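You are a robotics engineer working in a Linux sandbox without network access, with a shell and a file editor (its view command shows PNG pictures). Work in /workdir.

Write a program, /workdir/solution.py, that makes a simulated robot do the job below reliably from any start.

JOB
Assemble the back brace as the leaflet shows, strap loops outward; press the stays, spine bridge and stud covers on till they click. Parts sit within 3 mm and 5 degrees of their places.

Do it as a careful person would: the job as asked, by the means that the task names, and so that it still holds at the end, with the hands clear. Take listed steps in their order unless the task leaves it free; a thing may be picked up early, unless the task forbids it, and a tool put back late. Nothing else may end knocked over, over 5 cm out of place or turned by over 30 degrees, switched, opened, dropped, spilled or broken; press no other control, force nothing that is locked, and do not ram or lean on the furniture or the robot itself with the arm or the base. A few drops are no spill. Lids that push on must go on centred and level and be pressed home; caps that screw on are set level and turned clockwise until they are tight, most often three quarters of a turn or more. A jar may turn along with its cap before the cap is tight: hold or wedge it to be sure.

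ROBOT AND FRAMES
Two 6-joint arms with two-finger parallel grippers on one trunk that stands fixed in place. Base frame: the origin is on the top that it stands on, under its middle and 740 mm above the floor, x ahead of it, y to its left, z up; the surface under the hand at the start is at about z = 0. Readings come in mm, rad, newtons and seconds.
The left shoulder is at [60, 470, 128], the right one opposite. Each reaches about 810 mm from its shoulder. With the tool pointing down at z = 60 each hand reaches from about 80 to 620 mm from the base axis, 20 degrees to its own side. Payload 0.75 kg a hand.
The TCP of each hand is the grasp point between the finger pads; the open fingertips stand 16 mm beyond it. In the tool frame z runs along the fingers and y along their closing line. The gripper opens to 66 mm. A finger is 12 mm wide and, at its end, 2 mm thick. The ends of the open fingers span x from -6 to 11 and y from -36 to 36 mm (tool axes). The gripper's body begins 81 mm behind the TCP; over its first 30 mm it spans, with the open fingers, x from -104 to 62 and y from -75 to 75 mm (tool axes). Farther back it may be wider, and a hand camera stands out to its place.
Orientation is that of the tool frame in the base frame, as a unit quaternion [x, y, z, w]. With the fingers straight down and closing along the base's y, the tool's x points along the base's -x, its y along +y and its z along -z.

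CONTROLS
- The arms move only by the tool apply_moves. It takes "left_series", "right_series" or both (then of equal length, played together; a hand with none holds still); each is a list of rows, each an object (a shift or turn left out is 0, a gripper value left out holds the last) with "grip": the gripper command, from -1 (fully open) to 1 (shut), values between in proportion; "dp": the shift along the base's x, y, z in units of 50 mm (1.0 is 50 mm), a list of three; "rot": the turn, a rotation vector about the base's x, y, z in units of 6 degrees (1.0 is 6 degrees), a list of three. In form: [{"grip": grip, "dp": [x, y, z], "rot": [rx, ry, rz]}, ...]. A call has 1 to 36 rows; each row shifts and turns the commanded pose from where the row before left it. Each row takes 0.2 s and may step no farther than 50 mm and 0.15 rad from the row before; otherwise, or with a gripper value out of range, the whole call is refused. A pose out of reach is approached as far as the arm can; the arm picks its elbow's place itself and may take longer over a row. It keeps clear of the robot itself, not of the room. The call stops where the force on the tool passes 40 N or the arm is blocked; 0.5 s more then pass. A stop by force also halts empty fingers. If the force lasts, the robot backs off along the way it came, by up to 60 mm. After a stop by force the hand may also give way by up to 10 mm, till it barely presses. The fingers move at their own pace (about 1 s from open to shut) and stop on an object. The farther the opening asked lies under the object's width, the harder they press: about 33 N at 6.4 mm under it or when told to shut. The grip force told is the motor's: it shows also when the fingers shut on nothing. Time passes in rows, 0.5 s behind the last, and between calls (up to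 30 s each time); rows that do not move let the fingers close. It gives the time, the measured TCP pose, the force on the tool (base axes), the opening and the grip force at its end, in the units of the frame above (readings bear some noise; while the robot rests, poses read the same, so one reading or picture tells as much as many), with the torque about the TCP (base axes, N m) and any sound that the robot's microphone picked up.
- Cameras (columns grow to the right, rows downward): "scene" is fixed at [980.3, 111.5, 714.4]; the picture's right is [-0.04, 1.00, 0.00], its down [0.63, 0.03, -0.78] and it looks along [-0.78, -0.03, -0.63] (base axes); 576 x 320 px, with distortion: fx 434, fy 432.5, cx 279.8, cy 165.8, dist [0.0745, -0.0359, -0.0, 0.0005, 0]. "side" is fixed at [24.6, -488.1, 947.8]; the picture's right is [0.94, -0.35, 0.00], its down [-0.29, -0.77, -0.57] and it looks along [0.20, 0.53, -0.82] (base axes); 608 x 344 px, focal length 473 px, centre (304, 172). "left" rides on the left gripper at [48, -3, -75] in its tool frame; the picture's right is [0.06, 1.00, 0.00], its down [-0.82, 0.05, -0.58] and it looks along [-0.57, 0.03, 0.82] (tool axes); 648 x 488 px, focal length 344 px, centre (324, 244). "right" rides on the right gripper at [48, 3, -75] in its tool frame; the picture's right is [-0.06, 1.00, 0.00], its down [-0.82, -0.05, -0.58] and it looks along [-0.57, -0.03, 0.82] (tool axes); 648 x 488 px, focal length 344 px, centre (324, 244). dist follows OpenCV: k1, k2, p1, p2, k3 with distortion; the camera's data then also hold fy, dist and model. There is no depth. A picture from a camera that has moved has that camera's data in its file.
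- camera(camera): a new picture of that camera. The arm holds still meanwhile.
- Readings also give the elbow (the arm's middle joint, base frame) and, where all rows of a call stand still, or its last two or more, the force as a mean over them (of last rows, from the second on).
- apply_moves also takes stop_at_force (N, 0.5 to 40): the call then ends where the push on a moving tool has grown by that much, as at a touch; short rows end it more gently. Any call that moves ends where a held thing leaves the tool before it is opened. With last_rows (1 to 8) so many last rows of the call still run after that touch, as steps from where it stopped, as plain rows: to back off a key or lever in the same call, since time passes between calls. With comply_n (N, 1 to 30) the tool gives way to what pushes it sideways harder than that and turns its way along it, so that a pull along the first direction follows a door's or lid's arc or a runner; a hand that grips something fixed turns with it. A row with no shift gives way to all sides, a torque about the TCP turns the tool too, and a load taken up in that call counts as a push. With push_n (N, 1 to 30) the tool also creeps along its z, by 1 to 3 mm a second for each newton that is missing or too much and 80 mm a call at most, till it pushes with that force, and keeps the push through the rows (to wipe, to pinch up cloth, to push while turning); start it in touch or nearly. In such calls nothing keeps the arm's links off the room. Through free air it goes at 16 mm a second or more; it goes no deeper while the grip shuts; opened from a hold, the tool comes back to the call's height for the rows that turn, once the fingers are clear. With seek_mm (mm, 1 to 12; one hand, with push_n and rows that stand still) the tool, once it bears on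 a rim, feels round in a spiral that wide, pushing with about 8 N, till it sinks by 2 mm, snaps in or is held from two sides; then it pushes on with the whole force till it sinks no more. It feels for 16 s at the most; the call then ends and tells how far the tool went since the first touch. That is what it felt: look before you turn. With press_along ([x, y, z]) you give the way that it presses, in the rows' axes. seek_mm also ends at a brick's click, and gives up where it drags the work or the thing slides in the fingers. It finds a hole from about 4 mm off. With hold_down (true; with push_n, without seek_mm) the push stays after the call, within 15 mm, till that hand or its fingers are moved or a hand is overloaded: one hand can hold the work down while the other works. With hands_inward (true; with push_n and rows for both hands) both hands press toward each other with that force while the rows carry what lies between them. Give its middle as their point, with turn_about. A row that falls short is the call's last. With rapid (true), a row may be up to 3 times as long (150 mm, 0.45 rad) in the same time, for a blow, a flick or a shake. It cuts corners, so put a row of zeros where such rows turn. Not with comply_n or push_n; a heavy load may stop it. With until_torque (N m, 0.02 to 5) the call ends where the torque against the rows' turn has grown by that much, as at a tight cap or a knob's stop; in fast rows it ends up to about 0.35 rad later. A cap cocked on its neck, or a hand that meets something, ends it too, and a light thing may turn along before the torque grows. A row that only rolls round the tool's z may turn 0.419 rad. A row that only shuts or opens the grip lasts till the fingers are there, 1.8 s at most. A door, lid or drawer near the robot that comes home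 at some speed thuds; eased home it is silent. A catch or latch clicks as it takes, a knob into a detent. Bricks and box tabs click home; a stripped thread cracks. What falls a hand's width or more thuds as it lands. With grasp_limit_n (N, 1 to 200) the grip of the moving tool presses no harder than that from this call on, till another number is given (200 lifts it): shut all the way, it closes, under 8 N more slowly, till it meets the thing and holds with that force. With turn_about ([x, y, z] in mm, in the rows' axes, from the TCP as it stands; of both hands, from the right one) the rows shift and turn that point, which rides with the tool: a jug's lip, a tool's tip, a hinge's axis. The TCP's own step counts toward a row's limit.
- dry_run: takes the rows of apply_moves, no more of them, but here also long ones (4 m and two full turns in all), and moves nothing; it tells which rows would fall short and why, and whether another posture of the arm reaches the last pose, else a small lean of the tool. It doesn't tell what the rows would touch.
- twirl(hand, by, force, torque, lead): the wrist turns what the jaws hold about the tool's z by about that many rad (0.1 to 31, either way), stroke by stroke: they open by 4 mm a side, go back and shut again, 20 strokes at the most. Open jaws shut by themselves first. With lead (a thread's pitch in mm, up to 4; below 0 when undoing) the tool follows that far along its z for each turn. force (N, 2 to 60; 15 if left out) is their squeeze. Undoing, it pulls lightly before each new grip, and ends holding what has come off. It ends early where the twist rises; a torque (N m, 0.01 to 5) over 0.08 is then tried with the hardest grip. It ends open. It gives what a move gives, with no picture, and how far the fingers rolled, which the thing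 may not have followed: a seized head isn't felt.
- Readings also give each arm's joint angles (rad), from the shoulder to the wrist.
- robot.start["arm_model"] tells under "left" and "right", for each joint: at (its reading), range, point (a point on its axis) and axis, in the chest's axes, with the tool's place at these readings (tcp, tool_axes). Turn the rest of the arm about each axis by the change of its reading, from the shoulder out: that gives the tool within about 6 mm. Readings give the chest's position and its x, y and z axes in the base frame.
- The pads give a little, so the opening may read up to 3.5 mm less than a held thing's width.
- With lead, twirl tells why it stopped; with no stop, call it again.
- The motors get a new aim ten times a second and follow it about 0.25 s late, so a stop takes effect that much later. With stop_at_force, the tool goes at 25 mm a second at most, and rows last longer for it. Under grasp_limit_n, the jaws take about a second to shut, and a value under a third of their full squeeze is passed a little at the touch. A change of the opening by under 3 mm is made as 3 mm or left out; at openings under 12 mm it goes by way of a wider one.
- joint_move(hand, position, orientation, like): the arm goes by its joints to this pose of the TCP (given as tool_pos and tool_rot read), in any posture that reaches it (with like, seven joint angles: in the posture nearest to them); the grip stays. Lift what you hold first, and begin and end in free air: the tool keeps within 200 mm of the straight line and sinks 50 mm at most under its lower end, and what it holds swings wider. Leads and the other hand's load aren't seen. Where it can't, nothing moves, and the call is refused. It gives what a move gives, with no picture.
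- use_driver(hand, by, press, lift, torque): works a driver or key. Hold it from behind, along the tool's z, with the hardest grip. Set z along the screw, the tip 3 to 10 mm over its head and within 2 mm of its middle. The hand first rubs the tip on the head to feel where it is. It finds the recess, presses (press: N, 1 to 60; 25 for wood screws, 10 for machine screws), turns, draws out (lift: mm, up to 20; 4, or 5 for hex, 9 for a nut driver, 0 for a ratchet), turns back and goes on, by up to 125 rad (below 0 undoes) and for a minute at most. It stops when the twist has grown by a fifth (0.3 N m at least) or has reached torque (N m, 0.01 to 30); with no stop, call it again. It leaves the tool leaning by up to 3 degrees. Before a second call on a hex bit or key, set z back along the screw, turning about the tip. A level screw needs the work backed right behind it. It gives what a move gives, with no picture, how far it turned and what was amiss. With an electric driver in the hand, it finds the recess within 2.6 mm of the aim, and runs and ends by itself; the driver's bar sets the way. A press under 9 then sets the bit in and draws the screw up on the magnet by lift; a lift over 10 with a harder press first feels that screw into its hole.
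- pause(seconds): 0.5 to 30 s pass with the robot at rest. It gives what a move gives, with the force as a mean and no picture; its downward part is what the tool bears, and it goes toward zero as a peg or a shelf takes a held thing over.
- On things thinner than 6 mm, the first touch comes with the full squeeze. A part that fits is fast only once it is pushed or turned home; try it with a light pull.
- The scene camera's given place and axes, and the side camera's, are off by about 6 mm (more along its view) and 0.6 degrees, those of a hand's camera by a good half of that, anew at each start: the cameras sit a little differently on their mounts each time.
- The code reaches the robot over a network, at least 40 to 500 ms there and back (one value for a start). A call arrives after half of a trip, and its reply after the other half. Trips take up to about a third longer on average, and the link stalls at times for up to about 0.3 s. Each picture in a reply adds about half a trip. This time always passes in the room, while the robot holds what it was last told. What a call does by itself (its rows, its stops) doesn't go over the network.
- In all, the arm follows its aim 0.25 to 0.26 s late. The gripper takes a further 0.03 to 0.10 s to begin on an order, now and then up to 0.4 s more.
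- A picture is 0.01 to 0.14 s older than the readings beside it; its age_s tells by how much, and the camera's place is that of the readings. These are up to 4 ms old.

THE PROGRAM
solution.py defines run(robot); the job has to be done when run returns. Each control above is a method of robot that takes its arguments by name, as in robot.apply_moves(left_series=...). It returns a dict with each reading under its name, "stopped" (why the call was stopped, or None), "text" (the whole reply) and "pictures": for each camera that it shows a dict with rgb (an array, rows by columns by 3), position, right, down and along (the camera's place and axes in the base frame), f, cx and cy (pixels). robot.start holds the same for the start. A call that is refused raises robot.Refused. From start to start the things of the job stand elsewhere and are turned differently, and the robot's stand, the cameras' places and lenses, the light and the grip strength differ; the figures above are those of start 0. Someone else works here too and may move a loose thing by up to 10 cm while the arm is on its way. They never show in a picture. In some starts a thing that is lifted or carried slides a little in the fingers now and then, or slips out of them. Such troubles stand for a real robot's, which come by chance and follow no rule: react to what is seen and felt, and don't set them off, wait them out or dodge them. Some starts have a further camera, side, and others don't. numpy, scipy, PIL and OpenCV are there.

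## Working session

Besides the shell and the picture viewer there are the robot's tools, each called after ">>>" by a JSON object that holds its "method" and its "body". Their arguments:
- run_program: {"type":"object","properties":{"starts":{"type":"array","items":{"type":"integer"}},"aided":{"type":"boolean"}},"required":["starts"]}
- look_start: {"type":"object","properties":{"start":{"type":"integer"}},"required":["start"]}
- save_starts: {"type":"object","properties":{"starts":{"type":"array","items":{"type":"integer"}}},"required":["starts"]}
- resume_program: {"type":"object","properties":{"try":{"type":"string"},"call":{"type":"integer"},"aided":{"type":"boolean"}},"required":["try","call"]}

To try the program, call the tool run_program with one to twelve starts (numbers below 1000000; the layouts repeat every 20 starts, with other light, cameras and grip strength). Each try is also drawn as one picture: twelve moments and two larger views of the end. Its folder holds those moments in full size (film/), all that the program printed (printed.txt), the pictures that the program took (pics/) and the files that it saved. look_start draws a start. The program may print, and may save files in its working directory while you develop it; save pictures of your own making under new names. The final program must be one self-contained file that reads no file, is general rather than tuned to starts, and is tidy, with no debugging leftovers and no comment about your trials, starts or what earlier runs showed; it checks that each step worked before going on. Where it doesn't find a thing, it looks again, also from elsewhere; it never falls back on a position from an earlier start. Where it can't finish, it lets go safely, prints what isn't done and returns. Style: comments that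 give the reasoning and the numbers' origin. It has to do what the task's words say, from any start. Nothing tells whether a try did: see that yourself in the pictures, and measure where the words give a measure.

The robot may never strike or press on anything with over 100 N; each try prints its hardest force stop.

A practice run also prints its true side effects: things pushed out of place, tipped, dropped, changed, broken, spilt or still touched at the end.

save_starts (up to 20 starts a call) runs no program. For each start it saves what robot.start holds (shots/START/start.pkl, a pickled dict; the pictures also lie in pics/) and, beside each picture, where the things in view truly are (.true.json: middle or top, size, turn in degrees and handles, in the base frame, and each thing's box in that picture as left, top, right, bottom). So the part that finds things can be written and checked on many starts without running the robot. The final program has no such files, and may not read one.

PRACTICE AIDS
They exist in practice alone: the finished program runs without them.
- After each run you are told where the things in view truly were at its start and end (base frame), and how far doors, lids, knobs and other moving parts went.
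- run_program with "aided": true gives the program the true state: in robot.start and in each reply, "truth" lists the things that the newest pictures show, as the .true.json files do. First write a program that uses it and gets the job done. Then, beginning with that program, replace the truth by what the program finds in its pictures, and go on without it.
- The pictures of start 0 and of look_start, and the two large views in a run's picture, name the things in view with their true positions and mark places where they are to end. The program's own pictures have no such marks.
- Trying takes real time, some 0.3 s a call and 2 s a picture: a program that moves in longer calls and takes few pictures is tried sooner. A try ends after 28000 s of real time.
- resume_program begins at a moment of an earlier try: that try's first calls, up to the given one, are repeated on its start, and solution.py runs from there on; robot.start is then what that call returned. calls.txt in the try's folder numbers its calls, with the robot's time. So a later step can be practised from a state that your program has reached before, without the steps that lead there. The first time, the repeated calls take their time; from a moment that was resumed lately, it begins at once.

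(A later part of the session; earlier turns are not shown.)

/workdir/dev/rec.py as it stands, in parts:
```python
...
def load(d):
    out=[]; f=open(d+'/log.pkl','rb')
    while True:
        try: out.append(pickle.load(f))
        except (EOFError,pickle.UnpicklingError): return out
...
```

```bash
cd /workdir && cat src/d_view.py src/e_fingers.py dev/core.py dev/models.py
```

```text
# ----------------------------------------------------------------------------------------------
# Pictures: projecting shapes, and fitting their poses to the edges that are seen.
# ----------------------------------------------------------------------------------------------

class View:
    """A picture of a hand camera with the camera's pose."""

    def __init__(self, picture, camera):
        self.rgb = picture["rgb"]
        self.smooth = cv2.GaussianBlur(self.rgb.astype(np.float32), (0, 0), 0.7)
        self.size = np.array(self.rgb.shape[1::-1])
        self.f = picture["f"]
        self.centre = np.array([picture["cx"], picture["cy"]]) - 0.5  # pixel centres are whole numbers
        self.camera = camera
        self.free = np.ones(self.rgb.shape[:2], bool)  # where the hand itself hides nothing

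    def project(self, points, camera=None):
        local = apply(inv(self.camera if camera is None else camera), points)
        return local[..., :2] / np.maximum(local[..., 2:], 1.0) * self.f + self.centre

    def rays(self, pixels):
        flat = (np.asarray(pixels, float) - self.centre) / self.f
        return np.concatenate([flat, np.ones_like(flat[..., :1])], -1) @ self.camera[:3, :3].T

    def on_plane(self, pixels, z):
        rays = self.rays(pixels)
        return self.camera[:3, 3] + rays * (z - self.camera[2, 3]) / np.minimum(rays[..., 2:], -1e-3)

    def shows(self, pixels, margin=3):
        inside = ((pixels > margin) & (pixels < self.size - 1 - margin)).all(-1)
        at = np.clip(np.rint(pixels), 0, self.size - 1).astype(int)
        return inside & self.free[at[..., 1], at[..., 0]]

    def colours(self, pixels):
        pixels = np.asarray(pixels, np.float32)
        flat = pixels.reshape(-1, pixels.shape[-2], 2)
        values = cv2.remap(self.smooth, flat, None, cv2.INTER_LINEAR, borderMode=cv2.BORDER_REPLICATE)
        return values.reshape(pixels.shape[:-1] + (3,))


def hidden(points, eye, shape, T, margin=0.0):
    """Which points lie behind the shape at pose T, taken wider by the margin."""
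    points, eye = apply(inv(T), points), apply(inv(T), eye)
    result = np.zeros(len(points), bool)
    for planes in shape.solids:
        offset = planes[:, 3] - margin * np.hypot(planes[:, 0], planes[:, 1])
        first = planes[:, :3] @ eye + offset
        rate = (points - eye) @ planes[:, :3].T
        with np.errstate(divide="ignore", invalid="ignore"):
            crossing = -first / rate
        enter = np.where(rate < 0, crossing, 0).max(1)
        leave = np.where(rate >= 0, crossing, 1).min(1)
        result |= enter < np.minimum(leave, 1)
    return result


class Edges:
    """The points on the edges of some bodies, (shape, pose) each, that a view should show."""

    def __init__(self, view, bodies, others=(), camera=None):
        camera = view.camera if camera is None else camera
        eye = camera[:3, 3]
        columns = []
        for number, (shape, T) in enumerate(bodies):
            sight = unit(apply(inv(T), eye) - shape.point)
            face, other = (sight * shape.face).sum(1), (sight * shape.other).sum(1)
            # A crease counts only where the face below it is seen broadly enough to tell the two apart.
            crease = (face > 0) & (other > np.where(shape.crease == shape.mix, 0, 0.2)) & (shape.crease >= 0)
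            index = np.flatnonzero(crease | (face * other < 0))
            point = apply(T, shape.point[index])
            keep = view.shows(view.project(point, camera)) & ((point - eye) @ camera[:3, 2] > 20)
            index, point = index[keep], point[keep]
            along, outward = shape.along[index] @ T[:3, :3].T, shape.outward[index] @ T[:3, :3].T
            probe = point + 0.4 * outward + 0.3 * T[:3, 2]
            keep = ~hidden(probe, eye, shape, T)
            for body in list(bodies[:number]) + list(bodies[number + 1:]) + list(others):
                if keep.any():
                    keep[keep] = ~hidden(probe[keep], eye, *body, margin=1.2)
            mix = np.where(crease[index], shape.crease[index], shape.mix[index])
            columns.append(np.c_[point, along, outward, mix, np.full(len(mix), number), index][keep])
        rows = np.vstack(columns)
        pixel = view.project(rows[:, :3], camera)
        tangent = view.project(rows[:, :3] + 0.1 * rows[:, 3:6], camera) - pixel
        normal = unit(tangent[:, ::-1] * [1, -1])
        aside = view.project(rows[:, :3] + 0.1 * rows[:, 6:9], camera) - pixel
        normal *= np.sign((normal * aside).sum(1))[:, None]
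        # Points that crowd into the same few pixels would only repeat one another.
        cells = np.c_[np.floor(pixel / 3), np.rint(normal * 1.2), rows[:, 9]]
        keep = np.sort(np.unique(cells, axis=0, return_index=True)[1])
        self.point, self.pixel, self.normal = rows[keep, :3], pixel[keep], normal[keep]
        self.mix, self.body, self.index = rows[keep, 9:].astype(int).T

    def __len__(self):
        return len(self.point)

    def search(self, view, reach):
        """How steeply each point's mix falls at each whole pixel within reach along its normal."""
        steps = np.arange(-reach - 1, reach + 2)
        line = self.pixel[:, None] + steps[:, None] * self.normal[:, None]
        tangent = (self.normal[:, ::-1] * [1, -1])[:, None]
        colours = sum(view.colours(line + side * tangent) for side in (-1.0, 0.0, 1.0)) / 3
        values = (colours * MIXES[self.mix][:, None]).sum(-1)
        slope = (values[:, :-2] - values[:, 2:]) / 2
        slope = np.where((self.mix == EITHER)[:, None], np.abs(slope), slope)
        self.steps = steps[1:-1]
        self.slope = np.where(view.shows(line[:, 1:-1], 0), slope, 0)
        # Peaks, placed between the pixels by a parabola.
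        before, at, after = self.slope[:, :-2], self.slope[:, 1:-1], self.slope[:, 2:]
        peak = (at >= before) & (at > after) & (at > 1.5) & (before != 0) & (after != 0)
        self.peak_at = self.steps[1:-1] + 0.5 * (before - after) / np.minimum(before - 2 * at + after, -1e-6)
        self.peak_height = np.where(peak, at, 0)

    def match(self, shift, width):
        """The likeliest peak for each point if it is expected `shift` pixels out: miss and weight."""
        miss = self.peak_at - shift[:, None]
        score = self.peak_height ** 0.7 * np.exp(-0.5 * (miss / (1.5 * width + 0.5)) ** 2)
        rows, best = np.arange(len(self)), score.argmax(1)
        height = self.peak_height[rows, best]
        miss = np.where(height > 0, miss[rows, best], 99.0)
        return miss, height ** 2 / (height ** 2 + 25) / (1 + (miss / width) ** 2) ** 2

    def rates(self, view, pivot, camera):
        """Pixels along the normals for each mm and rad of a step of the bodies about the pivot."""
        local = apply(inv(camera), self.point)
        depth = local[:, 2:]
        pull = np.c_[self.normal, -(self.normal * local[:, :2]).sum(1, keepdims=True) / depth] * view.f / depth
        pull = pull @ camera[:3, :3].T
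        return np.c_[pull, np.cross(self.point - pivot, pull)]


class Fit:
    """The pose of a rigid group of bodies that suits both the views and what was known before.

    bodies are (shape, pose in the group); guess and covariance describe the group's pose."""

    NOISE = 0.7  # px; edges are found to 0.15 px, but neighbouring points share their errors

    def __init__(self, views, bodies, guess, covariance, others=()):
        self.pose, self.covariance = guess, covariance
        self.count, self.support, self.seen = 0, 0.0, 0
        self.prior = np.linalg.inv(covariance)
        step = np.zeros(6)
        for number, widths in enumerate(((4, 3, 2), (2, 1.3, 1), (1, 0.7, 0.6, 0.6))):
            placed = [(shape, self.pose @ T) for shape, T in bodies]
            sets = [(view, Edges(view, placed, others)) for view in views]
            sets = [(view, edges) for view, edges in sets if len(edges)]
            if not sets:
                return
            rates = [edges.rates(view, self.pose[:3, 3], view.camera) for view, edges in sets]
            doubt = np.sqrt(np.max([((J @ covariance) * J).sum(1).mean() for J in rates]))
            for view, edges in sets:
                edges.search(view, int(np.clip(3.5 * doubt + 4, 6, 60)) if number == 0 else 6)
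            here = gap(self.pose, guess)
            step = self.scan(sets, rates, covariance) if number == 0 and doubt > 1 else np.zeros(6)
            for width in widths:
                matches = [edges.match(J @ step, width * min(1, doubt / 2 + 0.5) if width > 1 else width)
                           for (_, edges), J in zip(sets, rates)]
                miss, weight = (np.concatenate(column) for column in zip(*matches))
                J = np.vstack(rates)
                scaled = J.T * weight / max(self.NOISE, width / 2) ** 2
                self.information = scaled @ J
                step = step + np.linalg.solve(self.information + self.prior, scaled @ miss - self.prior @ (here + step))
            self.pose = nudged(self.pose, step)
        self.covariance = np.linalg.inv(self.information + self.prior)
        self.sets, self.miss, self.weight = sets, miss, weight
        self.count, self.seen = len(miss), int((np.abs(miss) < 1.2).sum())
        self.support = self.seen / self.count

    def scan(self, sets, rates, covariance):
        """Tries steps all over the range of doubt, so that the fit starts at the right edges."""
        J = np.vstack(rates)
        root = np.linalg.cholesky(covariance)
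        _, gain, axes = np.linalg.svd(J @ root / np.sqrt(len(J)), full_matrices=False)
        basis = root @ axes.T  # one standard deviation each; they move the edges by `gain` pixels
        random = np.random.default_rng(0)
        best, radius = np.zeros((1, len(gain))), np.full(len(gain), 1.3)
        for blur in np.geomspace(max(1.2, gain[0] / 4), 1.2, 3):
            trials = np.repeat(best, 1500 // len(best), 0)
            trials = np.vstack([best, trials + random.normal(size=trials.shape) * radius])
            score = -0.004 * len(J) * (trials ** 2).sum(1)
            for (_, edges), rate in zip(sets, rates):
                near = np.exp(-0.5 * ((edges.steps[:, None, None] - edges.peak_at) / blur) ** 2)
                table = (near * edges.peak_height / (edges.peak_height + 8)).max(2)
                at = np.rint(trials @ (rate @ basis).T).astype(int) - edges.steps[0]
                score += table[np.clip(at, 0, len(table) - 1), np.arange(len(edges))].sum(1)
            best = trials[np.argsort(-score)[:10]]
            radius = np.minimum(radius * 0.7, blur / np.maximum(gain, 1e-6))
        return basis @ best[0]


# ----------------------------------------------------------------------------------------------
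# The fingers in the hand camera's picture.
# ----------------------------------------------------------------------------------------------

# A finger's contour as its camera sees it: tool x, distance outside half the opening, tool z.  It
# runs down the back of the finger, across the tip and up the pad (measured by the parallax between
# several openings; the tip is 16 mm beyond the TCP, as the robot's data say).
FINGER = np.array([[19.5, 26.2, -39.6], [8.55, 1.8, 16], [8.6, 0.05, 16], [-1.2, 0, 15.8], [-18, 4.6, -29.6]])
# The round root of the finger, which fills the sides of the picture when the jaws are nearly shut.
FINGER_ROOT = np.array([[29, 8, -49.3], [29, 60, -49.3], [10, 60, -62], [10, 8, -62]])
TIP = np.array([3.7, 0, 16])  # middle between the two fingertips, in the tool frame


def finger_points(points, opening, side):
    return (points + Y * opening / 2) * [1, side, 1]


def finger_shape(opening):
    shape = Shape()
    for side in (-1, 1):
        line = finger_points(FINGER, opening, side)
        for a, b, outward in zip(line, line[1:], (X, X, -side * Y, -side * Y)):
            shape.edge(a, b, -Z, Z, outward, DARK)
    return shape.finish()


def free_of_fingers(view, mount, opening):
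    """The pixels that the fingers leave free; mount is the camera's pose in the tool frame."""
    covered = np.zeros(view.free.shape, np.uint8)
    for side in (-1, 1):
        line = view.project(finger_points(FINGER, opening, side), mount)
        back, pad = (line[i] + 1500 * unit(line[i] - line[j]) for i, j in ((0, 1), (4, 3)))
        root = view.project(finger_points(FINGER_ROOT, opening, side), mount)
        for outline in (np.vstack([back, line, pad, [pad + [side * 2000, 0]]]), root):
            cv2.fillPoly(covered, [np.rint(outline).astype(np.int32)], 1)
    return cv2.dilate(covered, np.ones((7, 7), np.uint8)) == 0

import json
for _f in('a_math','b_shape','d_view','e_fingers'): exec(compile(open(f'/workdir/src/{_f}.py').read(),f'/workdir/src/{_f}.py','exec'))
def loadview(path):
    j=json.load(open(path[:-4]+'.json')); j['rgb']=cv2.imread(path)[:,:,::-1].copy()
    U,_,V=np.linalg.svd(np.array([j['right'],j['down'],j['along']]).T)
    v=View(j,pose(j['position'],U@V)); v.path=path; return v
def draw(view,fits,s=2):
    im=cv2.resize(view.rgb[:,:,::-1],None,fx=s,fy=s,interpolation=cv2.INTER_CUBIC)
    im[~cv2.resize(view.free.astype(np.uint8),None,fx=s,fy=s,interpolation=cv2.INTER_NEAREST).astype(bool),0]+=40
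    for f in fits:
        if not f.count: continue
        k=0
        for v,e in f.sets:
            if v is view:
                for p,m in zip(e.pixel,f.miss[k:k+len(e)]):
                    cv2.circle(im,tuple(int(round(a)) for a in((p+0.5)*s-0.5)*16),16,(0,255,0) if abs(m)<0.6 else (255,255,0) if abs(m)<1.2 else (0,0,255),-1,cv2.LINE_AA,4)
            k+=len(e)
    return im
def nominal_mount(h):
    s=1 if h=='left' else -1
    return pose((47.9,-3*s,-74.5),rot(Z*-s*3.45*DEG)@rot(Y*-35*DEG)@np.array([[0,-1,0],[1,0,0],[0,0,1.]]))
def fit_mount(views,h,opening=66.):
    M=nominal_mount(h); vs=[]
    import copy
    for v in views: u=copy.copy(v); u.camera=np.eye(4); vs.append(u)
    # tool pose in the camera frame
    T=inv(M); A=np.eye(6); t=T[:3,3]; A[:3,3:]=-np.array([[0,-t[2],t[1]],[t[2],0,-t[0]],[-t[1],t[0],0]])
    f=Fit(vs,[(finger_shape(opening),np.eye(4))],T,A@spread(2.2,2.2,4.5,.35,.35,.35)@A.T)
    return inv(f.pose),f
from core import *
P0=dict(pz=3.,hole=2.5,px0=-98.,py0=40.,px1=-82.,py1=112.,px2=80.,py2=112.,pr2=16.,px3=112.,py3=34.,pr=16.,pr0=30.,pr3=30.,sx=60.,sy=90.,sr=3.5,sh=25.,post=3.5,posth=14.,
  cl=73.,cw=18.,ct=4.,chx=60.,chr=4.3,pinx=31.,pinr=2.2,pinh=14.,lw=34.,ll=32.,lz0=0.3,lz1=3.7,lb=6.,lg=6.,
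  vl=73.,vw=18.,vh=14.,vb=47.,vhr=4.3,vhx=60.,vrw=18.,vrh=14.,vrt=11.,
  bl=57.,bw=17.6,be=11.5,bf=4.5,bh=10.,bs=4.3,br=6.,
  ur=10.,uh=8.,uhr=3.2,kr=9.,kh=9.,kt=7.2,kh2=11.3,
  sl=84.,ss=64.,sw=7.,st=8.,sb=0.9,stw=3.5,stl=6.)
def panel(p):
    s=Shape(); z=p['pz']
    half=[(p['px0'],-p['py0']),(p['px1'],-p['py1']),(p['px2'],-p['py2']),(p['px3'],-p['py3'])]
    rad=[p['pr0'],p['pr'],p['pr2'],p['pr3']]
    s.rim(rounded(half+[(x,-y) for x,y in half[::-1]],rad+rad[::-1]),z,GREY,crease=BRIGHT)
    for y in(-32,32):
        for i in range(-3,4): s.rim(circle(p['hole'],16*i,y,12),z,WHITE,hole=True)
    for a in(-1,1):
        for b in(-1,1): s.prism(circle(p['sr'],a*p['sx'],b*p['sy'],16),z,z+p['sh'],EITHER if p.get('studs') else None)
    s.prism(rectangle(-p['post'],p['post'],-p['post'],p['post']),z,z+p['posth'],EITHER if p.get('studs') else None)
    return s.finish()
def carrier(p):
    s=Shape(); s.prism(rectangle(-p['cl'],p['cl'],-p['cw'],p['cw']),0,p['ct'],DARK,crease=BRIGHT)
    for a in(-1,1):
        s.rim(circle(p['chr'],a*p['chx'],0,16),p['ct'],EITHER,crease=BRIGHT,hole=True)
        s.prism(rectangle(*sorted((a*p['ll'],a*(p['ll']-p['lg']))),p['cw'],p['lw']),p['lz0'],p['lz1'],DARK)
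    s.prism(rectangle(-p['ll']+p['lg'],p['ll']-p['lg'],p['lw']-p['lb'],p['lw']),p['lz0'],p['lz1'],DARK)
    for a in(-1,0,1):
        s.prism(circle(2.5,a*p['pinx'],0,12),p['ct'],p['pinh']-.1,None); s.rim(circle(p['pinr'],a*p['pinx'],0,12),p['pinh'],BRIGHT)
    return s.finish()
def cover(p):
    s=Shape()
    for a in(-1,1):
        s.prism(rectangle(*sorted((a*p['vb'],a*p['vl'])),-p['vw'],p['vw']),0,p['vh'],PURPLE)
        s.rim(circle(p['vhr'],a*p['vhx'],0,16),p['vh'],BRIGHT,hole=True)
    s.prism(rectangle(-p['vb'],p['vb'],-p['vrw'],p['vrw']),p['vrt'],p['vrh'],PURPLE)
    return s.finish()
def bridge(p):
    s=Shape(); half=[(-p['bl'],-p['be']),(-p['bf'],-p['bw']),(p['bf'],-p['bw']),(p['bl'],-p['be'])]; rad=[p['br'],0,0,p['br']]
    s.prism(rounded(half+[(x,-y) for x,y in half[::-1]],rad*2),0,p['bh'],PURPLE)
    s.rim(rectangle(-p['bs'],p['bs'],-p['bs'],p['bs']),p['bh'],BRIGHT,hole=True)
    return s.finish()
def pulley(p):
    s=Shape(); s.prism(circle(p['ur'],corners=32),0,p['uh'],ORANGE,crease=BRIGHT,upright=False); s.rim(circle(p['uhr'],corners=16),p['uh'],BRIGHT,hole=True); return s.finish()
def cap(p):
    s=Shape(); s.loft([(0,circle(p['kr'],corners=32)),(p['kh'],circle(p['kr'],corners=32)),(p['kh2'],circle(p['kt'],corners=32))],DARK,crease=BRIGHT); return s.finish()
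def stay(p,l):
    s=Shape(); b=p['sb']; r=lambda i: rectangle(-l+i,l-i,-p['sw']+i,p['sw']-i)
    s.loft([(0,r(b)),(b,r(0)),(p['st']-b,r(0)),(p['st'],r(b))],WHITE); return s.finish()
BUILD=dict(panel=panel,carrier=carrier,cover=cover,bridge=bridge,pulley=pulley,cap=cap,long=lambda p:stay(p,p['sl']),short=lambda p:stay(p,p['ss']))
```

View /workdir/start0/pics/000_scene.png

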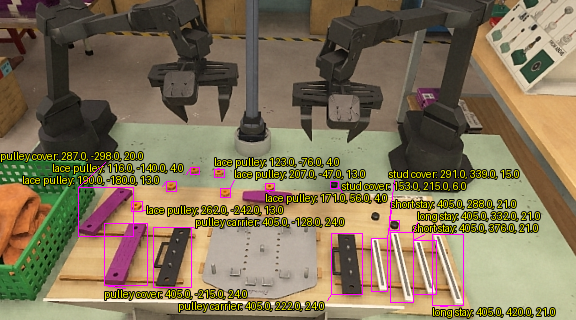

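```bash
cd /workdir && cat dev/rec.py dev/kin.py dev/ba.py dev/ba2.py dev/geo.py dev/pnp0.py solution.py mont.py crop.py; ls runs runs/004_start0 runs/004_start0/pics | head -80
```

```text
import pickle, numpy as np
from scipy.spatial.transform import Rotation as Rot
class Rec:
    """records every call (without pixels) to log.pkl"""
    def __init__(s,robot):
        s._r=robot; s.start=robot.start; s.Refused=robot.Refused; s._f=open('log.pkl','wb'); s.n=0
        s._put('start',{},robot.start)
    def _put(s,name,kw,r):
        r=dict(r); r['pictures']={c:{k:v for k,v in p.items() if k!='rgb'} for c,p in r.get('pictures',{}).items()}
        pickle.dump((name,kw,r),s._f); s._f.flush()
    def __getattr__(s,name):
        f=getattr(s._r,name)
        def call(**kw):
            s.n+=1
            r=f(**kw); s._put(name,kw,r); return r
        return call
def load(d):
    out=[]; f=open(d+'/log.pkl','rb')
    while True:
        try: out.append(pickle.load(f))
        except (EOFError,pickle.UnpicklingError): return out
DOWN=np.array([[-1.,0,0],[0,1,0],[0,0,-1]])
def ori(yaw=0,pitch=0,roll=0):
    return Rot.from_euler('ZYX',[yaw,-pitch,roll],degrees=True).as_matrix()@DOWN
class Simple:
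    def __init__(s,robot):
        s.robot=Rec(robot); s.r=robot.start
        s.cmd={h:s.pose(h) for h in('left','right')}; s.yaw={'left':[0,0,0],'right':[0,0,0]}
    def pose(s,h): return np.array(s.r[h+'_tool_pos']),Rot.from_quat(s.r[h+'_tool_rot']).as_matrix()
    def go(s,h,p,ypr=None,grip=None,step=30,**kw):
        p0,R0=s.cmd[h]; y0=np.array(s.yaw[h],float); y1=y0 if ypr is None else np.array(ypr,float)
        d=np.array(p)-p0
        n=int(max(1,np.ceil(np.linalg.norm(d)/step),np.ceil(np.linalg.norm(y1-y0)/7)))
        rows=[]
        for i in range(n):
            R=ori(*(y0+(y1-y0)*(i+1)/n)); w=Rot.from_matrix(R@R0.T).as_rotvec(); R0=R
            rows.append({'dp':list(d/n/50),'rot':list(w/np.radians(6))})
            if grip is not None: rows[-1]['grip']=grip
        s.r=s.robot.apply_moves(**{h+'_series':rows},**kw); s.cmd[h]=(np.array(p,float),R0); s.yaw[h]=y1
        if s.r['stopped']: print('STOP',s.r['stopped'])
        return s.r
    def grip(s,h,g):
        s.r=s.robot.apply_moves(**{h+'_series':[{'grip':g}]}); return s.r
    def pic(s,h): return s.robot.camera(camera=h)['pictures'][h]
import numpy as np
from scipy.spatial.transform import Rotation as Rot
IDX=[0,1,3,4,5,6]
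def rodr(w):
    t=np.linalg.norm(w)
    if t<1e-12: return np.eye(3)
    k=w/t; K=np.array([[0,-k[2],k[1]],[k[2],0,-k[0]],[-k[1],k[0],0]])
    return np.eye(3)+np.sin(t)*K+(1-np.cos(t))*K@K
def logr(R): return Rot.from_matrix(R).as_rotvec()
class Kin:
    def __init__(s,m):
        s.at=np.array(m['at'])[IDX]; s.pt=np.array(m['point'])[IDX]+[0,0,128]; s.ax=np.array(m['axis'])[IDX]
        s.ax/=np.linalg.norm(s.ax,axis=1)[:,None]
        s.p=np.array(m['tcp'])+[0,0,128.]; U,_,V=np.linalg.svd(np.array(m['tool_axes']).T); s.R=U@V
    def fk(s,q,full=False):
        R=np.eye(3); t=np.zeros(3); A=[];P=[]
        for i in range(6):
            A.append(R@s.ax[i]); P.append(R@s.pt[i]+t)
            Ri=rodr(s.ax[i]*(q[i]-s.at[i])); t=t+R@(s.pt[i]-Ri@s.pt[i]); R=R@Ri
        p=R@s.p+t; A=np.array(A);P=np.array(P)
        if full: return p,R@s.R,np.vstack([np.cross(A,p-P).T,A.T]),A,P
        return p,R@s.R
    def ik(s,p,R,q):
        q=q.copy()
        for _ in range(30):
            p0,R0,J,_,_=s.fk(q,True); e=np.r_[p-p0,logr(R@R0.T)]
            d=np.linalg.solve(J,e); q+=d*min(1,0.3/np.abs(d).max()) if np.abs(d).max()>0 else 0
            if np.abs(d).max()<1e-7: break
        return q
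import sys,glob,time,pickle; sys.path.insert(0,'dev')
from models import *; from rec import load
np.set_printoptions(precision=2,suppress=True,linewidth=200)
NAME={'pulley carrier':'carrier','lace pulley':'pulley','pulley cover':'cover','short stay':'short','long stay':'long','stud cover':'cap'}
def scene(start):
    th=json.load(open(f'shots/{start}/pics/000_scene.true.json'))['things']; py=max(t['centre'][1] for t in th if t['name']=='pulley carrier')-175
    B=[('panel',level(380,py,9)),('bridge',level(225,py,17,np.pi/2))]
    for t in th:
        if t['tilt']: continue
        k=NAME[t['name']]; B.append((k,level(*t['centre'][:2],t['foot_top_z'][0],(t['yaw']-90)*DEG)))
    return B
def cams(p,runs):
    S={k:f(p) for k,f in BUILD.items()}; out=[]
    for run,start,corr in runs:
        B=scene(start); L=load(run) if run[5:8]!='003' else None
        for h in corr:
            M,_=fit_mount([loadview(f'shots/{start}/pics/000_{h}.png')],h)
            fs=sorted(glob.glob(run+f'/pics/*_{h}.png'))[1:]
            W=[66]*len(fs)
            if L:
                W=[];last=66
                for n,kw,r in L[1:]:
                    last=r.get(h+'_grip_width',last)
                    if n=='camera': W.append(last)
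            for f,w in zip(fs,W):
                v=loadview(f); v.free=free_of_fingers(v,M,w); v.read=v.camera@inv(nominal_mount(h)); v.hand=h; v.mount=M; v.start=start
                if v.read[2,2]>-0.92 and run[5:8]=='003': continue
                tool=nudged(v.read,np.r_[0,0,0,np.array(corr[h])*DEG]); v.camera=tool@M
                piv=pose(tool[:3,3])
                F=Fit([v],[(S[k],inv(piv)@T) for k,T in B],piv,spread(5,5,5,1,1,1))
                v.camera=piv@inv(F.pose)@v.camera; v.fit=F
                print(f[5:],F.count,round(F.support,2),gap(v.camera@inv(M),v.read)/[1,1,1,DEG,DEG,DEG])
                if F.support>0.5: out.append(v)
    return out
RUNS=[('runs/004_start0',0,{'left':[-2.3,3.5,2.9]}),('runs/004_start6',6,{'right':[1,0,3.6]}),('runs/003_start0',0,{'left':[-2.3,3.5,2.9]})]
if __name__=='__main__':
    V=cams(P0,RUNS)
    cv2.imwrite('/tmp/a.png',np.vstack([np.hstack([draw(v,[v.fit],1.5) for v in V[k:k+8:7]]) for k in(6,20)]))
    for v in V: v.fit=None
    pickle.dump(V,open('/tmp/views.pkl','wb'))
from ba import *
def adjust(V,p,names,free,iters=6,verbose=True):
    starts=sorted({v.start for v in V}); B={s:scene(s) for s in starts}
    keys=[(s,i) for s in starts for i in range(len(B[s]))]; off={k:np.zeros(3) for k in keys}
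    n0=len(names); n1=n0+3*len(keys); N=n1+6*len(V)
    for it,width in enumerate([2.5,2,1.5,1,0.8,0.6,0.6,0.6][-iters:]):
        S={k:f(p) for k,f in BUILD.items()}; D={k:np.zeros((len(S[k].point),3,n0)) for k in S}
        for j,n in enumerate(names):
            for k,f in BUILD.items():
                if not any(n in str(c) for c in(f.__code__.co_consts if k not in('long','short') else ('sl','ss','sw','st','sb'))): continue
                for e in(1e-3,-1e-3):
                    s2=f({**p,n:p[n]+e})
                    if len(s2.point)==len(S[k].point): D[k][:,:,j]=(s2.point-S[k].point)/e; break
        H=np.zeros((N,N)); g=np.zeros(N); st={k:[] for k in S}
        for vi,v in enumerate(V):
            b=[(S[k],pose(off[(v.start,i)])@T) for i,(k,T) in enumerate(B[v.start])]
            e=Edges(v,b); e.search(v,7); m,w=e.match(np.zeros(len(e)),width); R=e.rates(v,v.camera[:3,3],v.camera)
            J=np.zeros((len(e),N)); J[:,n1+6*vi:n1+6*vi+6]=-R
            for i,(k,T) in enumerate(B[v.start]):
                s=e.body==i
                J[s,:n0]=np.einsum('ni,nij->nj',R[s,:3]@T[:3,:3],D[k][e.index[s]]); c=n0+3*keys.index((v.start,i)); J[s,c:c+3]=R[s,:3]; st[k]+=list(m[s])
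            H+=(J.T*w)@J; g+=(J.T*w)@m
        pr=np.r_[np.full(n0,1.),np.concatenate([1/np.array(free(B[s][i][0]))**2 for s,i in keys]),np.tile([.01]*3+[100]*3,len(V))]
        g[n0:n1]-=pr[n0:n1]*np.concatenate([off[k] for k in keys])
        d=np.linalg.solve(H+np.diag(pr),g)
        for j,n in enumerate(names): p[n]+=d[j]
        for c,k in enumerate(keys): off[k]+=d[n0+3*c:n0+3*c+3]
        for vi,v in enumerate(V): v.camera=nudged(v.camera,d[n1+6*vi:n1+6*vi+6])
    sd=np.sqrt(np.diag(np.linalg.inv(H+np.diag(pr))))
    print(' '.join(f"{n}={p[n]:.2f}({sd[j]:.2f})" for j,n in enumerate(names)))
    print({k:(len(m),round(float(np.mean(np.abs(m)<1.2)),2),round(float(np.median(np.abs(m))),2)) for k,m in st.items() if m})
    print([(k[0],B[k[0]][k[1]][0],off[k].round(1).tolist()) for k in keys if abs(off[k]).max()>0.3])
    return p
if __name__=='__main__':
    V=pickle.load(open('/tmp/views.pkl','rb')); p=dict(P0)
    V=[v for i,v in enumerate(V) if not('004' in v.path and (int(v.path.split('/')[-1][:3])>90 or 6<int(v.path.split('/')[-1][:3])<17))]
    names=[n for n in p if n not in('sx','sy','sr','sh','post','posth','stw','stl','pr0','pr3')]
    free=lambda k:{'panel':[1,.3,.001],'bridge':[1,.3,1],'pulley':[.3,.3,.3],'cap':[.3,.3,.3]}.get(k,[.03,.3,.03])
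    adjust(V,p,names,free,8); adjust(V,p,names,free,6)
    pickle.dump((V,p),open('/tmp/views2.pkl','wb'))
import json, numpy as np, cv2
def loadpic(path):
    j=json.load(open(path[:-4]+'.json')); im=cv2.imread(path)
    T=np.eye(4); T[:3,:3]=np.array([j['right'],j['down'],j['along']]).T
    U,_,V=np.linalg.svd(T[:3,:3]); T[:3,:3]=U@V; T[:3,3]=j['position']
    return im,T
F,CX,CY=344.,323.5,243.5
def proj(T,P):
    c=(np.asarray(P,float)-T[:3,3])@T[:3,:3]
    return c[...,:2]/c[...,2:]*F+[CX,CY]
def back(T,uv,z):
    uv=np.asarray(uv,float); d=np.concatenate([(uv-[CX,CY])/F,np.ones(uv.shape[:-1]+(1,))],-1)@T[:3,:3].T
    return T[:3,3]+d*((z-T[2,3])/d[...,2:])
def rect(im,T,z,xr,yr,s=4,grid=10):
    """image rows = x, cols = y"""
    X,Y=np.meshgrid(np.arange(xr[0],xr[1],1/s),np.arange(yr[0],yr[1],1/s),indexing='ij')
    uv=proj(T,np.stack([X,Y,np.full_like(X,z)],-1)).astype(np.float32)
    o=cv2.remap(im,uv[...,0],uv[...,1],cv2.INTER_CUBIC)
    if grid:
        for x in range(int(np.ceil(xr[0]/grid))*grid,int(xr[1]),grid):
            for y in range(int(np.ceil(yr[0]/grid))*grid,int(yr[1]),grid):
                cv2.circle(o,(int(round((y-yr[0])*s)),int(round((x-xr[0])*s))),1,(255,0,0),-1)
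            cv2.putText(o,str(x),(0,int((x-xr[0])*s)+4),0,0.35,(255,0,0))
        for y in range(int(np.ceil(yr[0]/grid))*grid,int(yr[1]),grid): cv2.putText(o,str(y),(int((y-yr[0])*s)-8,10),0,0.35,(255,0,0))
    return o
def holes(im):
    g=cv2.GaussianBlur(im,(0,0),0.7)[:,:,0].astype(np.float32)
    bg=cv2.morphologyEx(g,cv2.MORPH_CLOSE,cv2.getStructuringElement(cv2.MORPH_ELLIPSE,(31,31)))
    m=(g<0.72*bg).astype(np.uint8); out=[]
    for c in cv2.findContours(m,cv2.RETR_LIST,cv2.CHAIN_APPROX_NONE)[0]:
        if len(c)<10: continue
        (x,y),(a,b),_=cv2.fitEllipse(c); A=cv2.contourArea(c)
        if 12<A<500 and a*b>0 and abs(A/(np.pi*a*b/4)-1)<0.08 and min(a,b)/max(a,b)>0.5: out.append((x,y,max(a,b)))
    return np.array(out).reshape(-1,3)
import sys,glob,pickle; sys.path.insert(0,'dev')
from geo import *; from kin import rodr,logr
from scipy.optimize import least_squares
np.set_printoptions(precision=2,suppress=True,linewidth=200)
def grid(a,b): return np.array([[i*a,s*b,0] for s in(-1,1) for i in range(-3,4)],float)
def mv(T,d):
    U=T.copy(); U[:3,:3]=rodr(d[3:6])@T[:3,:3]; U[:3,3]+=d[:3]; return U
obs=[]
for run,h,py in[('runs/004_start0','left',47),('runs/004_start6','right',-53)]:
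  for f in sorted(glob.glob(run+f'/pics/*_{h}.png')):
    im,T=loadpic(f); H=holes(im)
    if len(H)<8: continue
    P=back(T,H[:,:2],12)[:,:2]; best=None
    for sc in(15.5,16,16.5,17,17.5,18):
     for yaw in np.radians(np.arange(-6,6.1,1.5)):
      G=grid(sc,sc*2)[:,:2]@rodr(np.array([0,0,yaw]))[:2,:2].T
      for p in P:
        for g in G:
            c=p-g
            if np.hypot(c[0]-405,c[1]-py)>32: continue
            D=np.linalg.norm(G[:,None]+c-P[None],axis=2); s=np.maximum(0,1-(D.min(1)/3)**2).sum()-0.01*np.hypot(c[0]-395,c[1]-py)
            if best is None or s>best[0]: best=(s,D)
    if best is None: continue
    D=best[1]; k=np.where(D.min(1)<3)[0]
    if len(k)<9 or (k<7).sum()<3 or (k>=7).sum()<3: continue
    if not((0 in k or 7 in k) and (6 in k or 13 in k)): continue
    obs.append((f,T,k,H[D.argmin(1)[k],:2],py))
def res(x):
    G=grid(16,x[0]); return np.concatenate([(proj(mv(T,x[1+6*i:7+6*i]),G[k]+[405,py,12])-uv).ravel() for i,(f,T,k,uv,py) in enumerate(obs)])
r=least_squares(res,np.r_[32,np.zeros(6*len(obs))],loss='soft_l1',f_scale=0.3,x_scale='jac')
print(r.x[0],np.sqrt(np.mean(r.fun**2)),np.median(abs(r.fun)))
out={}
for i,(f,T,k,uv,py) in enumerate(obs):
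    d=r.x[1+6*i:7+6*i]; print(f[10:],len(k),d[:3],np.degrees(d[3:])); U=mv(T,d); U[:3,3]-=[405,py,0]; out[f]=U
pickle.dump(out,open('/tmp/pnp0.pkl','wb'))
import sys; sys.path.insert(0,'/workdir/dev')
from rec import *
def run(robot):
    S=Simple(robot); rng=np.random.default_rng(0)
    car=[t for t in robot.start['truth'] if t['name']=='pulley carrier']
    py=max(t['centre'][1] for t in car)-175
    h,o,sg=('left','right',1) if py>0 else ('right','left',-1)
    S.go(o,[250,-sg*380,260],[0,0,0])
    for g in [-1,-0.6,-0.2,0.2,0.6,1]:
        S.grip(h,g); print(g,S.r[h+'_grip_width'],S.r[h+'_grip_force'])
        if g==-1: S.go(h,[300,py+sg*20,110],[0,0,0])
        S.pic(h)
    S.grip(h,-1)
    V=[(350,0,180,0,10,0),(400,30,150,0,15,0),(400,90,100,0,0,0),(350,90,80,0,0,0),(320,40,70,0,20,0),(400,20,80,0,20,0),
       (400,100,90,-45,10,0),(400,100,90,-90,10,0),(380,60,130,-90,15,0),(440,90,80,-90,20,0),(360,90,80,-90,0,0),
       (400,60,110,-135,0,0),(420,60,110,-180,0,0),(440,90,90,-180,-10,0),(380,60,80,-180,-15,0),(380,40,140,-180,-15,0),
       (380,60,110,-90,0,0),(380,60,110,0,0,0),(380,60,110,45,0,0),(380,60,110,90,-10,0),(390,120,90,90,0,0),(300,60,160,30,0,0),
       (260,0,130,0,0,0),(240,0,80,0,0,0),(260,20,100,-90,10,0),(250,30,110,-180,0,0),(250,30,110,-90,0,0),(200,0,200,0,0,0)]
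    for x,y,z,a,b,c in V:
        S.go(h,[x,py+sg*y,z],[sg*a,b,c]); S.pic(h)
    # friction: random small steps
    S.go(h,[380,py+sg*90,110],[0,10,0])
    p=np.array([380,py+sg*90,110.])
    for i in range(60):
        d=rng.normal(size=3)*rng.choice([1,3,8]); q=p+d
        S.go(h,q,[rng.normal(),10+rng.normal(),rng.normal()])
        if i%6==0: S.pic(h)
    S.r=S.robot.pause(seconds=5); S.r=S.robot.pause(seconds=5); S.r=S.robot.pause(seconds=20)
    print(S.r['text'])
import sys, cv2, numpy as np
# usage: mont.py out cols scale rot files...
out,cols,scale,rot=sys.argv[1],int(sys.argv[2]),float(sys.argv[3]),int(sys.argv[4])
ims=[]
for f in sys.argv[5:]:
    im=cv2.imread(f)
    if rot: im=im[::-1,::-1].copy()
    im=cv2.resize(im,None,fx=scale,fy=scale,interpolation=cv2.INTER_CUBIC if scale>1 else cv2.INTER_AREA)
    cv2.putText(im,f.split('/')[-1][:-4],(4,14),0,0.5,(0,255,255),1)
    ims.append(im)
H=max(i.shape[0] for i in ims);W=max(i.shape[1] for i in ims)
ims=[np.pad(i,((0,H-i.shape[0]),(0,W-i.shape[1]),(0,0))) for i in ims]
while len(ims)%cols: ims.append(np.zeros_like(ims[0]))
cv2.imwrite(out,np.vstack([np.hstack(ims[r:r+cols]) for r in range(0,len(ims),cols)]))
import sys, cv2, numpy as np
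# usage: crop.py out cols size  file:cx:cy:half[:r] ...   (each tile size x size*0.75)
out,cols,S=sys.argv[1],int(sys.argv[2]),int(sys.argv[3]); ims=[]
for a in sys.argv[4:]:
    f,cx,cy,h,*r=a.split(':'); cx,cy,h=float(cx),float(cy),float(h); im=cv2.imread(f); s=S/(2*h); H=int(S*.75)
    o=cv2.warpAffine(im,np.array([[s,0,S/2-cx*s],[0,s,H/2-cy*s]]),(S,H),flags=cv2.INTER_CUBIC)
    if r: o=o[::-1,::-1].copy()
    cv2.putText(o,f.split('/')[-1][:-4],(4,14),0,0.5,(0,255,255),1); ims.append(o)
while len(ims)%cols: ims.append(np.zeros_like(ims[0]))
cv2.imwrite(out,np.vstack([np.hstack(ims[r:r+cols]) for r in range(0,len(ims),cols)]))
runs:
002_start1
003_start0
004_start0
004_start6

runs/004_start0:
calls.txt
film
film.png
log.pkl
pics
printed.txt
solution.py

runs/004_start0/pics:
000_left.json
000_left.png
000_right.json
000_right.png
000_scene.json
000_scene.png
000_side.json
000_side.png
005_left.json
005_left.png
007_left.json
007_left.png
009_left.json
009_left.png
011_left.json
011_left.png
014_left.json
014_left.png
016_left.json
016_left.png
020_left.json
020_left.png
022_left.json
022_left.png
024_left.json
024_left.png
027_left.json
027_left.png
029_left.json
029_left.png
031_left.json
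031_left.png
034_left.json
034_left.png
037_left.json
037_left.png
039_left.json
039_left.png
041_left.json
041_left.png
044_left.json
044_left.png
046_left.json
046_left.png
049_left.json
049_left.png
051_left.json
051_left.png
053_left.json
053_left.png
055_left.json
055_left.png
058_left.json
058_left.png
061_left.json
061_left.png
063_left.json
063_left.png
066_left.json
066_left.png
068_left.json
068_left.png
070_left.json
070_left.png
```

```bash
cd /workdir && python mont.py /tmp/m.png 2 1 0 start0/pics/000_left.png start0/pics/000_right.png; cat shots/0/pics/000_scene.true.json | head -60; python -c "
import pickle
s=pickle.load(open('shots/0/start.pkl','rb'))
for k,v in s.items():
    if k!='pictures': print(k, str(v)[:1500])
"
```

```text
{"time_s": 0.0, "things": [{"name": "pulley carrier", "centre": [405.0, -128.0, 24.0], "size": [52.0, 146.0, 14.0], "yaw": -90.0, "tilt": 0, "foot_top_z": [17.0, 31.0], "box": [153, 227, 191, 287]}, {"name": "lace pulley", "centre": [171.0, 56.0, 4.0], "size": [20.0, 20.0, 8.0], "yaw": 90.0, "tilt": 0, "foot_top_z": [0.0, 8.0], "box": [265, 183, 274, 190]}, {"name": "lace pulley", "centre": [262.0, -242.0, 13.0], "size": [20.0, 20.0, 8.0], "yaw": -96.0, "tilt": 0, "foot_top_z": [9.0, 17.0], "box": [131, 201, 142, 211]}, {"name": "lace pulley", "centre": [116.0, -140.0, 4.0], "size": [20.0, 20.0, 8.0], "yaw": -172.0, "tilt": 0, "foot_top_z": [0.0, 8.0], "box": [190, 167, 199, 174]}, {"name": "pulley cover", "centre": [405.0, -215.0, 24.0], "size": [36.0, 146.0, 14.0], "yaw": -90.0, "tilt": 0, "foot_top_z": [17.0, 31.0], "box": [104, 223, 147, 285]}, {"name": "pulley carrier", "centre": [405.0, 222.0, 24.0], "size": [52.0, 146.0, 14.0], "yaw": -90.0, "tilt": 0, "foot_top_z": [17.0, 31.0], "box": [331, 233, 362, 294]}, {"name":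 "lace pulley", "centre": [190.0, -180.0, 13.0], "size": [20.0, 20.0, 8.0], "yaw": 22.0, "tilt": 0, "foot_top_z": [9.0, 17.0], "box": [166, 181, 176, 191]}, {"name": "lace pulley", "centre": [207.0, -47.0, 13.0], "size": [20.0, 20.0, 8.0], "yaw": 158.0, "tilt": 0, "foot_top_z": [9.0, 17.0], "box": [220, 188, 230, 197]}, {"name": "lace pulley", "centre": [123.0, -76.0, 4.0], "size": [20.0, 20.0, 8.0], "yaw": -83.0, "tilt": 0, "foot_top_z": [0.0, 8.0], "box": [214, 169, 224, 177]}, {"name": "pulley cover", "centre": [287.0, -298.0, 20.0], "size": [36.0, 146.0, 14.0], "yaw": -103.0, "tilt": 3, "foot_top_z": [9.0, 32.0], "box": [78, 187, 133, 236]}, {"name": "short stay", "centre": [405.0, 376.0, 21.0], "size": [14.0, 128.0, 8.0], "yaw": -90.0, "tilt": 0, "foot_top_z": [17.0, 25.0], "box": [413, 240, 436, 294]}, {"name": "long stay", "centre": [405.0, 420.0, 21.0], "size": [14.0, 168.0, 8.0], "yaw": -90.0, "tilt": 0, "foot_top_z": [17.0, 25.0], "box": [432, 234, 463, 305]}, {"name": "long stay", "centre": [405.0, 332.0, 21.0], "size": [14.0, 168.0, 8.0], "yaw": -90.0, "tilt": 0, "foot_top_z": [17.0, 25.0], "box": [390, 232, 413, 302]}, {"name": "short stay", "centre": [405.0, 288.0, 21.0], "size": [14.0, 128.0, 8.0], "yaw": -90.0, "tilt": 0, "foot_top_z": [17.0, 25.0], "box": [371, 238, 387, 291]}, {"name": "stud cover", "centre": [153.0, 215.0, 6.0], "size": [18.0, 18.0, 12.0], "yaw": 79.0, "tilt": 0, "foot_top_z": [0.0, 12.0], "box": [330, 181, 338, 188]}, {"name": "stud cover", "centre": [291.0, 339.0, 15.0], "size": [18.0, 18.0, 12.0], "yaw": -84.0, "tilt": 0, "foot_top_z": [9.0, 21.0], "box": [389, 220, 399, 230]}]}stopped None
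text t: 0.0
left_tool_pos: [305.7, 177.5, 253.3]
left_tool_rot: [0.003, 1.0, 0.008, -0.007]
left_force: [0.1, 0.9, 0.4]
left_ft_torque: [-0.02, -0.01, -0.01]
left_grip_width: 66.0
left_grip_force: 0.0
left_joint angles: [0.871, 0.096, 0.0, 1.368, 0.002, 1.698, 0.866]
left_elbow: [117.0, 403.1, 421.1]
right_tool_pos: [281.9, -60.6, 267.7]
right_tool_rot: [-0.003, 1.0, -0.01, -0.004]
right_force: [0.6, 0.6, 0.2]
right_ft_torque: [0.02, 0.01, -0.05]
right_grip_width: 66.0
right_grip_force: 0.0
right_joint angles: [1.075, 0.459, 0.0, 0.784, -0.002, 1.922, 1.066]
right_elbow: [147.8, -306.0, 370.9]
chest position: [0.2, 0.1, 128.0]
chest axes: [[1.0, -0.0004, 0.0], [0.0004, 1.0, 0.0], [0.0, 0.0, 1.0]]
t 0.0
left_tool_pos [305.7, 177.5, 253.3]
left_tool_rot [0.003, 1.0, 0.008, -0.007]
left_force [0.1, 0.9, 0.4]
left_ft_torque [-0.02, -0.01, -0.01]
left_grip_width 66.0
left_grip_force 0.0
left_joint angles [0.871, 0.096, 0.0, 1.368, 0.002, 1.698, 0.866]
left_elbow [117.0, 403.1, 421.1]
right_tool_pos [281.9, -60.6, 267.7]
right_tool_rot [-0.003, 1.0, -0.01, -0.004]
right_force [0.6, 0.6, 0.2]
right_ft_torque [0.02, 0.01, -0.05]
right_grip_width 66.0
right_grip_force 0.0
right_joint angles [1.075, 0.459, 0.0, 0.784, -0.002, 1.922, 1.066]
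right_elbow [147.8, -306.0, 370.9]
chest position [0.2, 0.1, 128.0]
chest axes [[1.0, -0.0004, 0.0], [0.0004, 1.0, 0.0], [0.0, 0.0, 1.0]]
arm_model {'left': {'at': [0.87109, 0.09529, 0.0, 1.36851, 0.00105, 1.69908, 0.86638], 'range': [[-3.05433, 3.05433], [-1.81514, 1.22173], [0.0, 0.0], [0.03491, 3.10669], [-3.05433, 3.05433], [-1.8326, 2.19911], [-3.05433, 3.05433]], 'point': [[60.0, 470.0, -48.0], [60.0, 470.0, 0.0], [60.0, 470.0, 0.0], [116.6, 402.8, 293.0], [244.6, 250.7, 314.4], [308.6, 174.6, 325.1], [307.1, 176.2, 220.3]], 'axis': [[0.0, 0.0, -1.0], [0.7651, 0.644, 0.0], [0.0, 0.0, 0.0], [0.7651, 0.644, 0.0], [-0.6403, 0.7607, -0.1068], [0.7651, 0.6439, -0.0011], [0.0145, -0.0156, 0.9998]], 'slides': [False, False, False, False, False, False, False], 'tcp': [305.8, 177.7, 125.4], 'tool_axes': [[-0.9999, 0.0041, 0.0137], [0.0043, 0.9999, 0.0155], [-0.0137, 0.0156, -0.9998]]}, 'right': {'at': [1.07547, 0.45902, 0.0, 0.78348, -0.00157, 1.92108, 1.06657], 'range': [[-3.05433, 3.05433], [-1.81514, 1.22173], [0.0, 0.0], [0.03491, 3.10669], [-3.05433, 3.05433], [-1.8326, 2.19911], [-3.05433, 3.05433]], 'point': [[60.0, -470.0, -48.0], [60.0, -470.0, 0.0], [60.0, -470.0, 0.0], [148.6, -306.1, 242.6], [238.6, -139.5, 307.1], [283.6, -56.2, 339.3], [282.6, -58.3, 234.6]], 'axis': [[0.0, 0.0, 1.0], [-0.8798, 0.4753, 0.0], [0.0, 0.0, 0.0], [-0.8798, 0.4753, 0.0], [0.45, 0.8328, 0.3224], [-0.8796, 0.4758, -0.0014], [-0.0093, -0.0202, -0.9998]], 'slides': [False, False, False, False, False, False, False], 'tcp': [281.8, -60.2, 139.6], 'tool_axes': [[-0.9999, -0.0075, 0.0086], [-0.0077, 0.9998, -0.0201], [-0.0085, -0.0201, -0.9
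```

View /tmp/m.png

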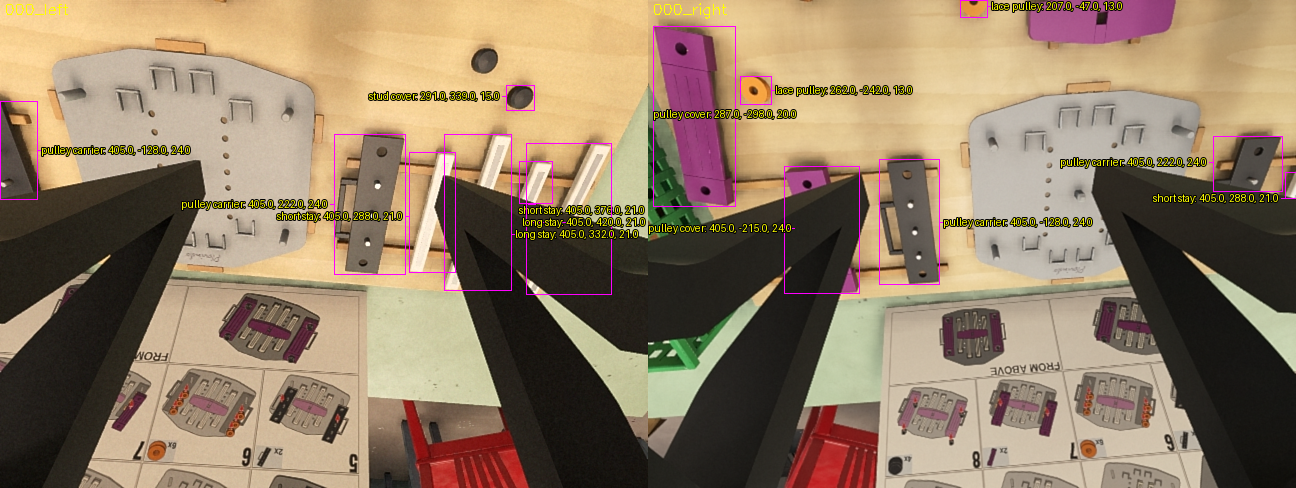

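```bash
cd /workdir && python mont.py /tmp/m2.png 2 1 1 runs/004_start0/pics/{020,027,029,039}_left.png; cat runs/004_start0/calls.txt | head -20
```

```text
1 3.0 s apply_moves
2 4.0 s apply_moves
3 6.2 s apply_moves
4 6.5 s camera
5 7.8 s apply_moves
6 8.0 s camera
7 9.3 s apply_moves
8 9.6 s camera
9 10.9 s apply_moves
10 11.2 s camera
11 12.5 s apply_moves
12 12.8 s camera
13 14.1 s apply_moves
14 14.3 s camera
15 16.4 s apply_moves
16 17.8 s apply_moves
17 18.0 s camera
18 19.5 s apply_moves
19 19.9 s camera
20 21.3 s apply_moves
```

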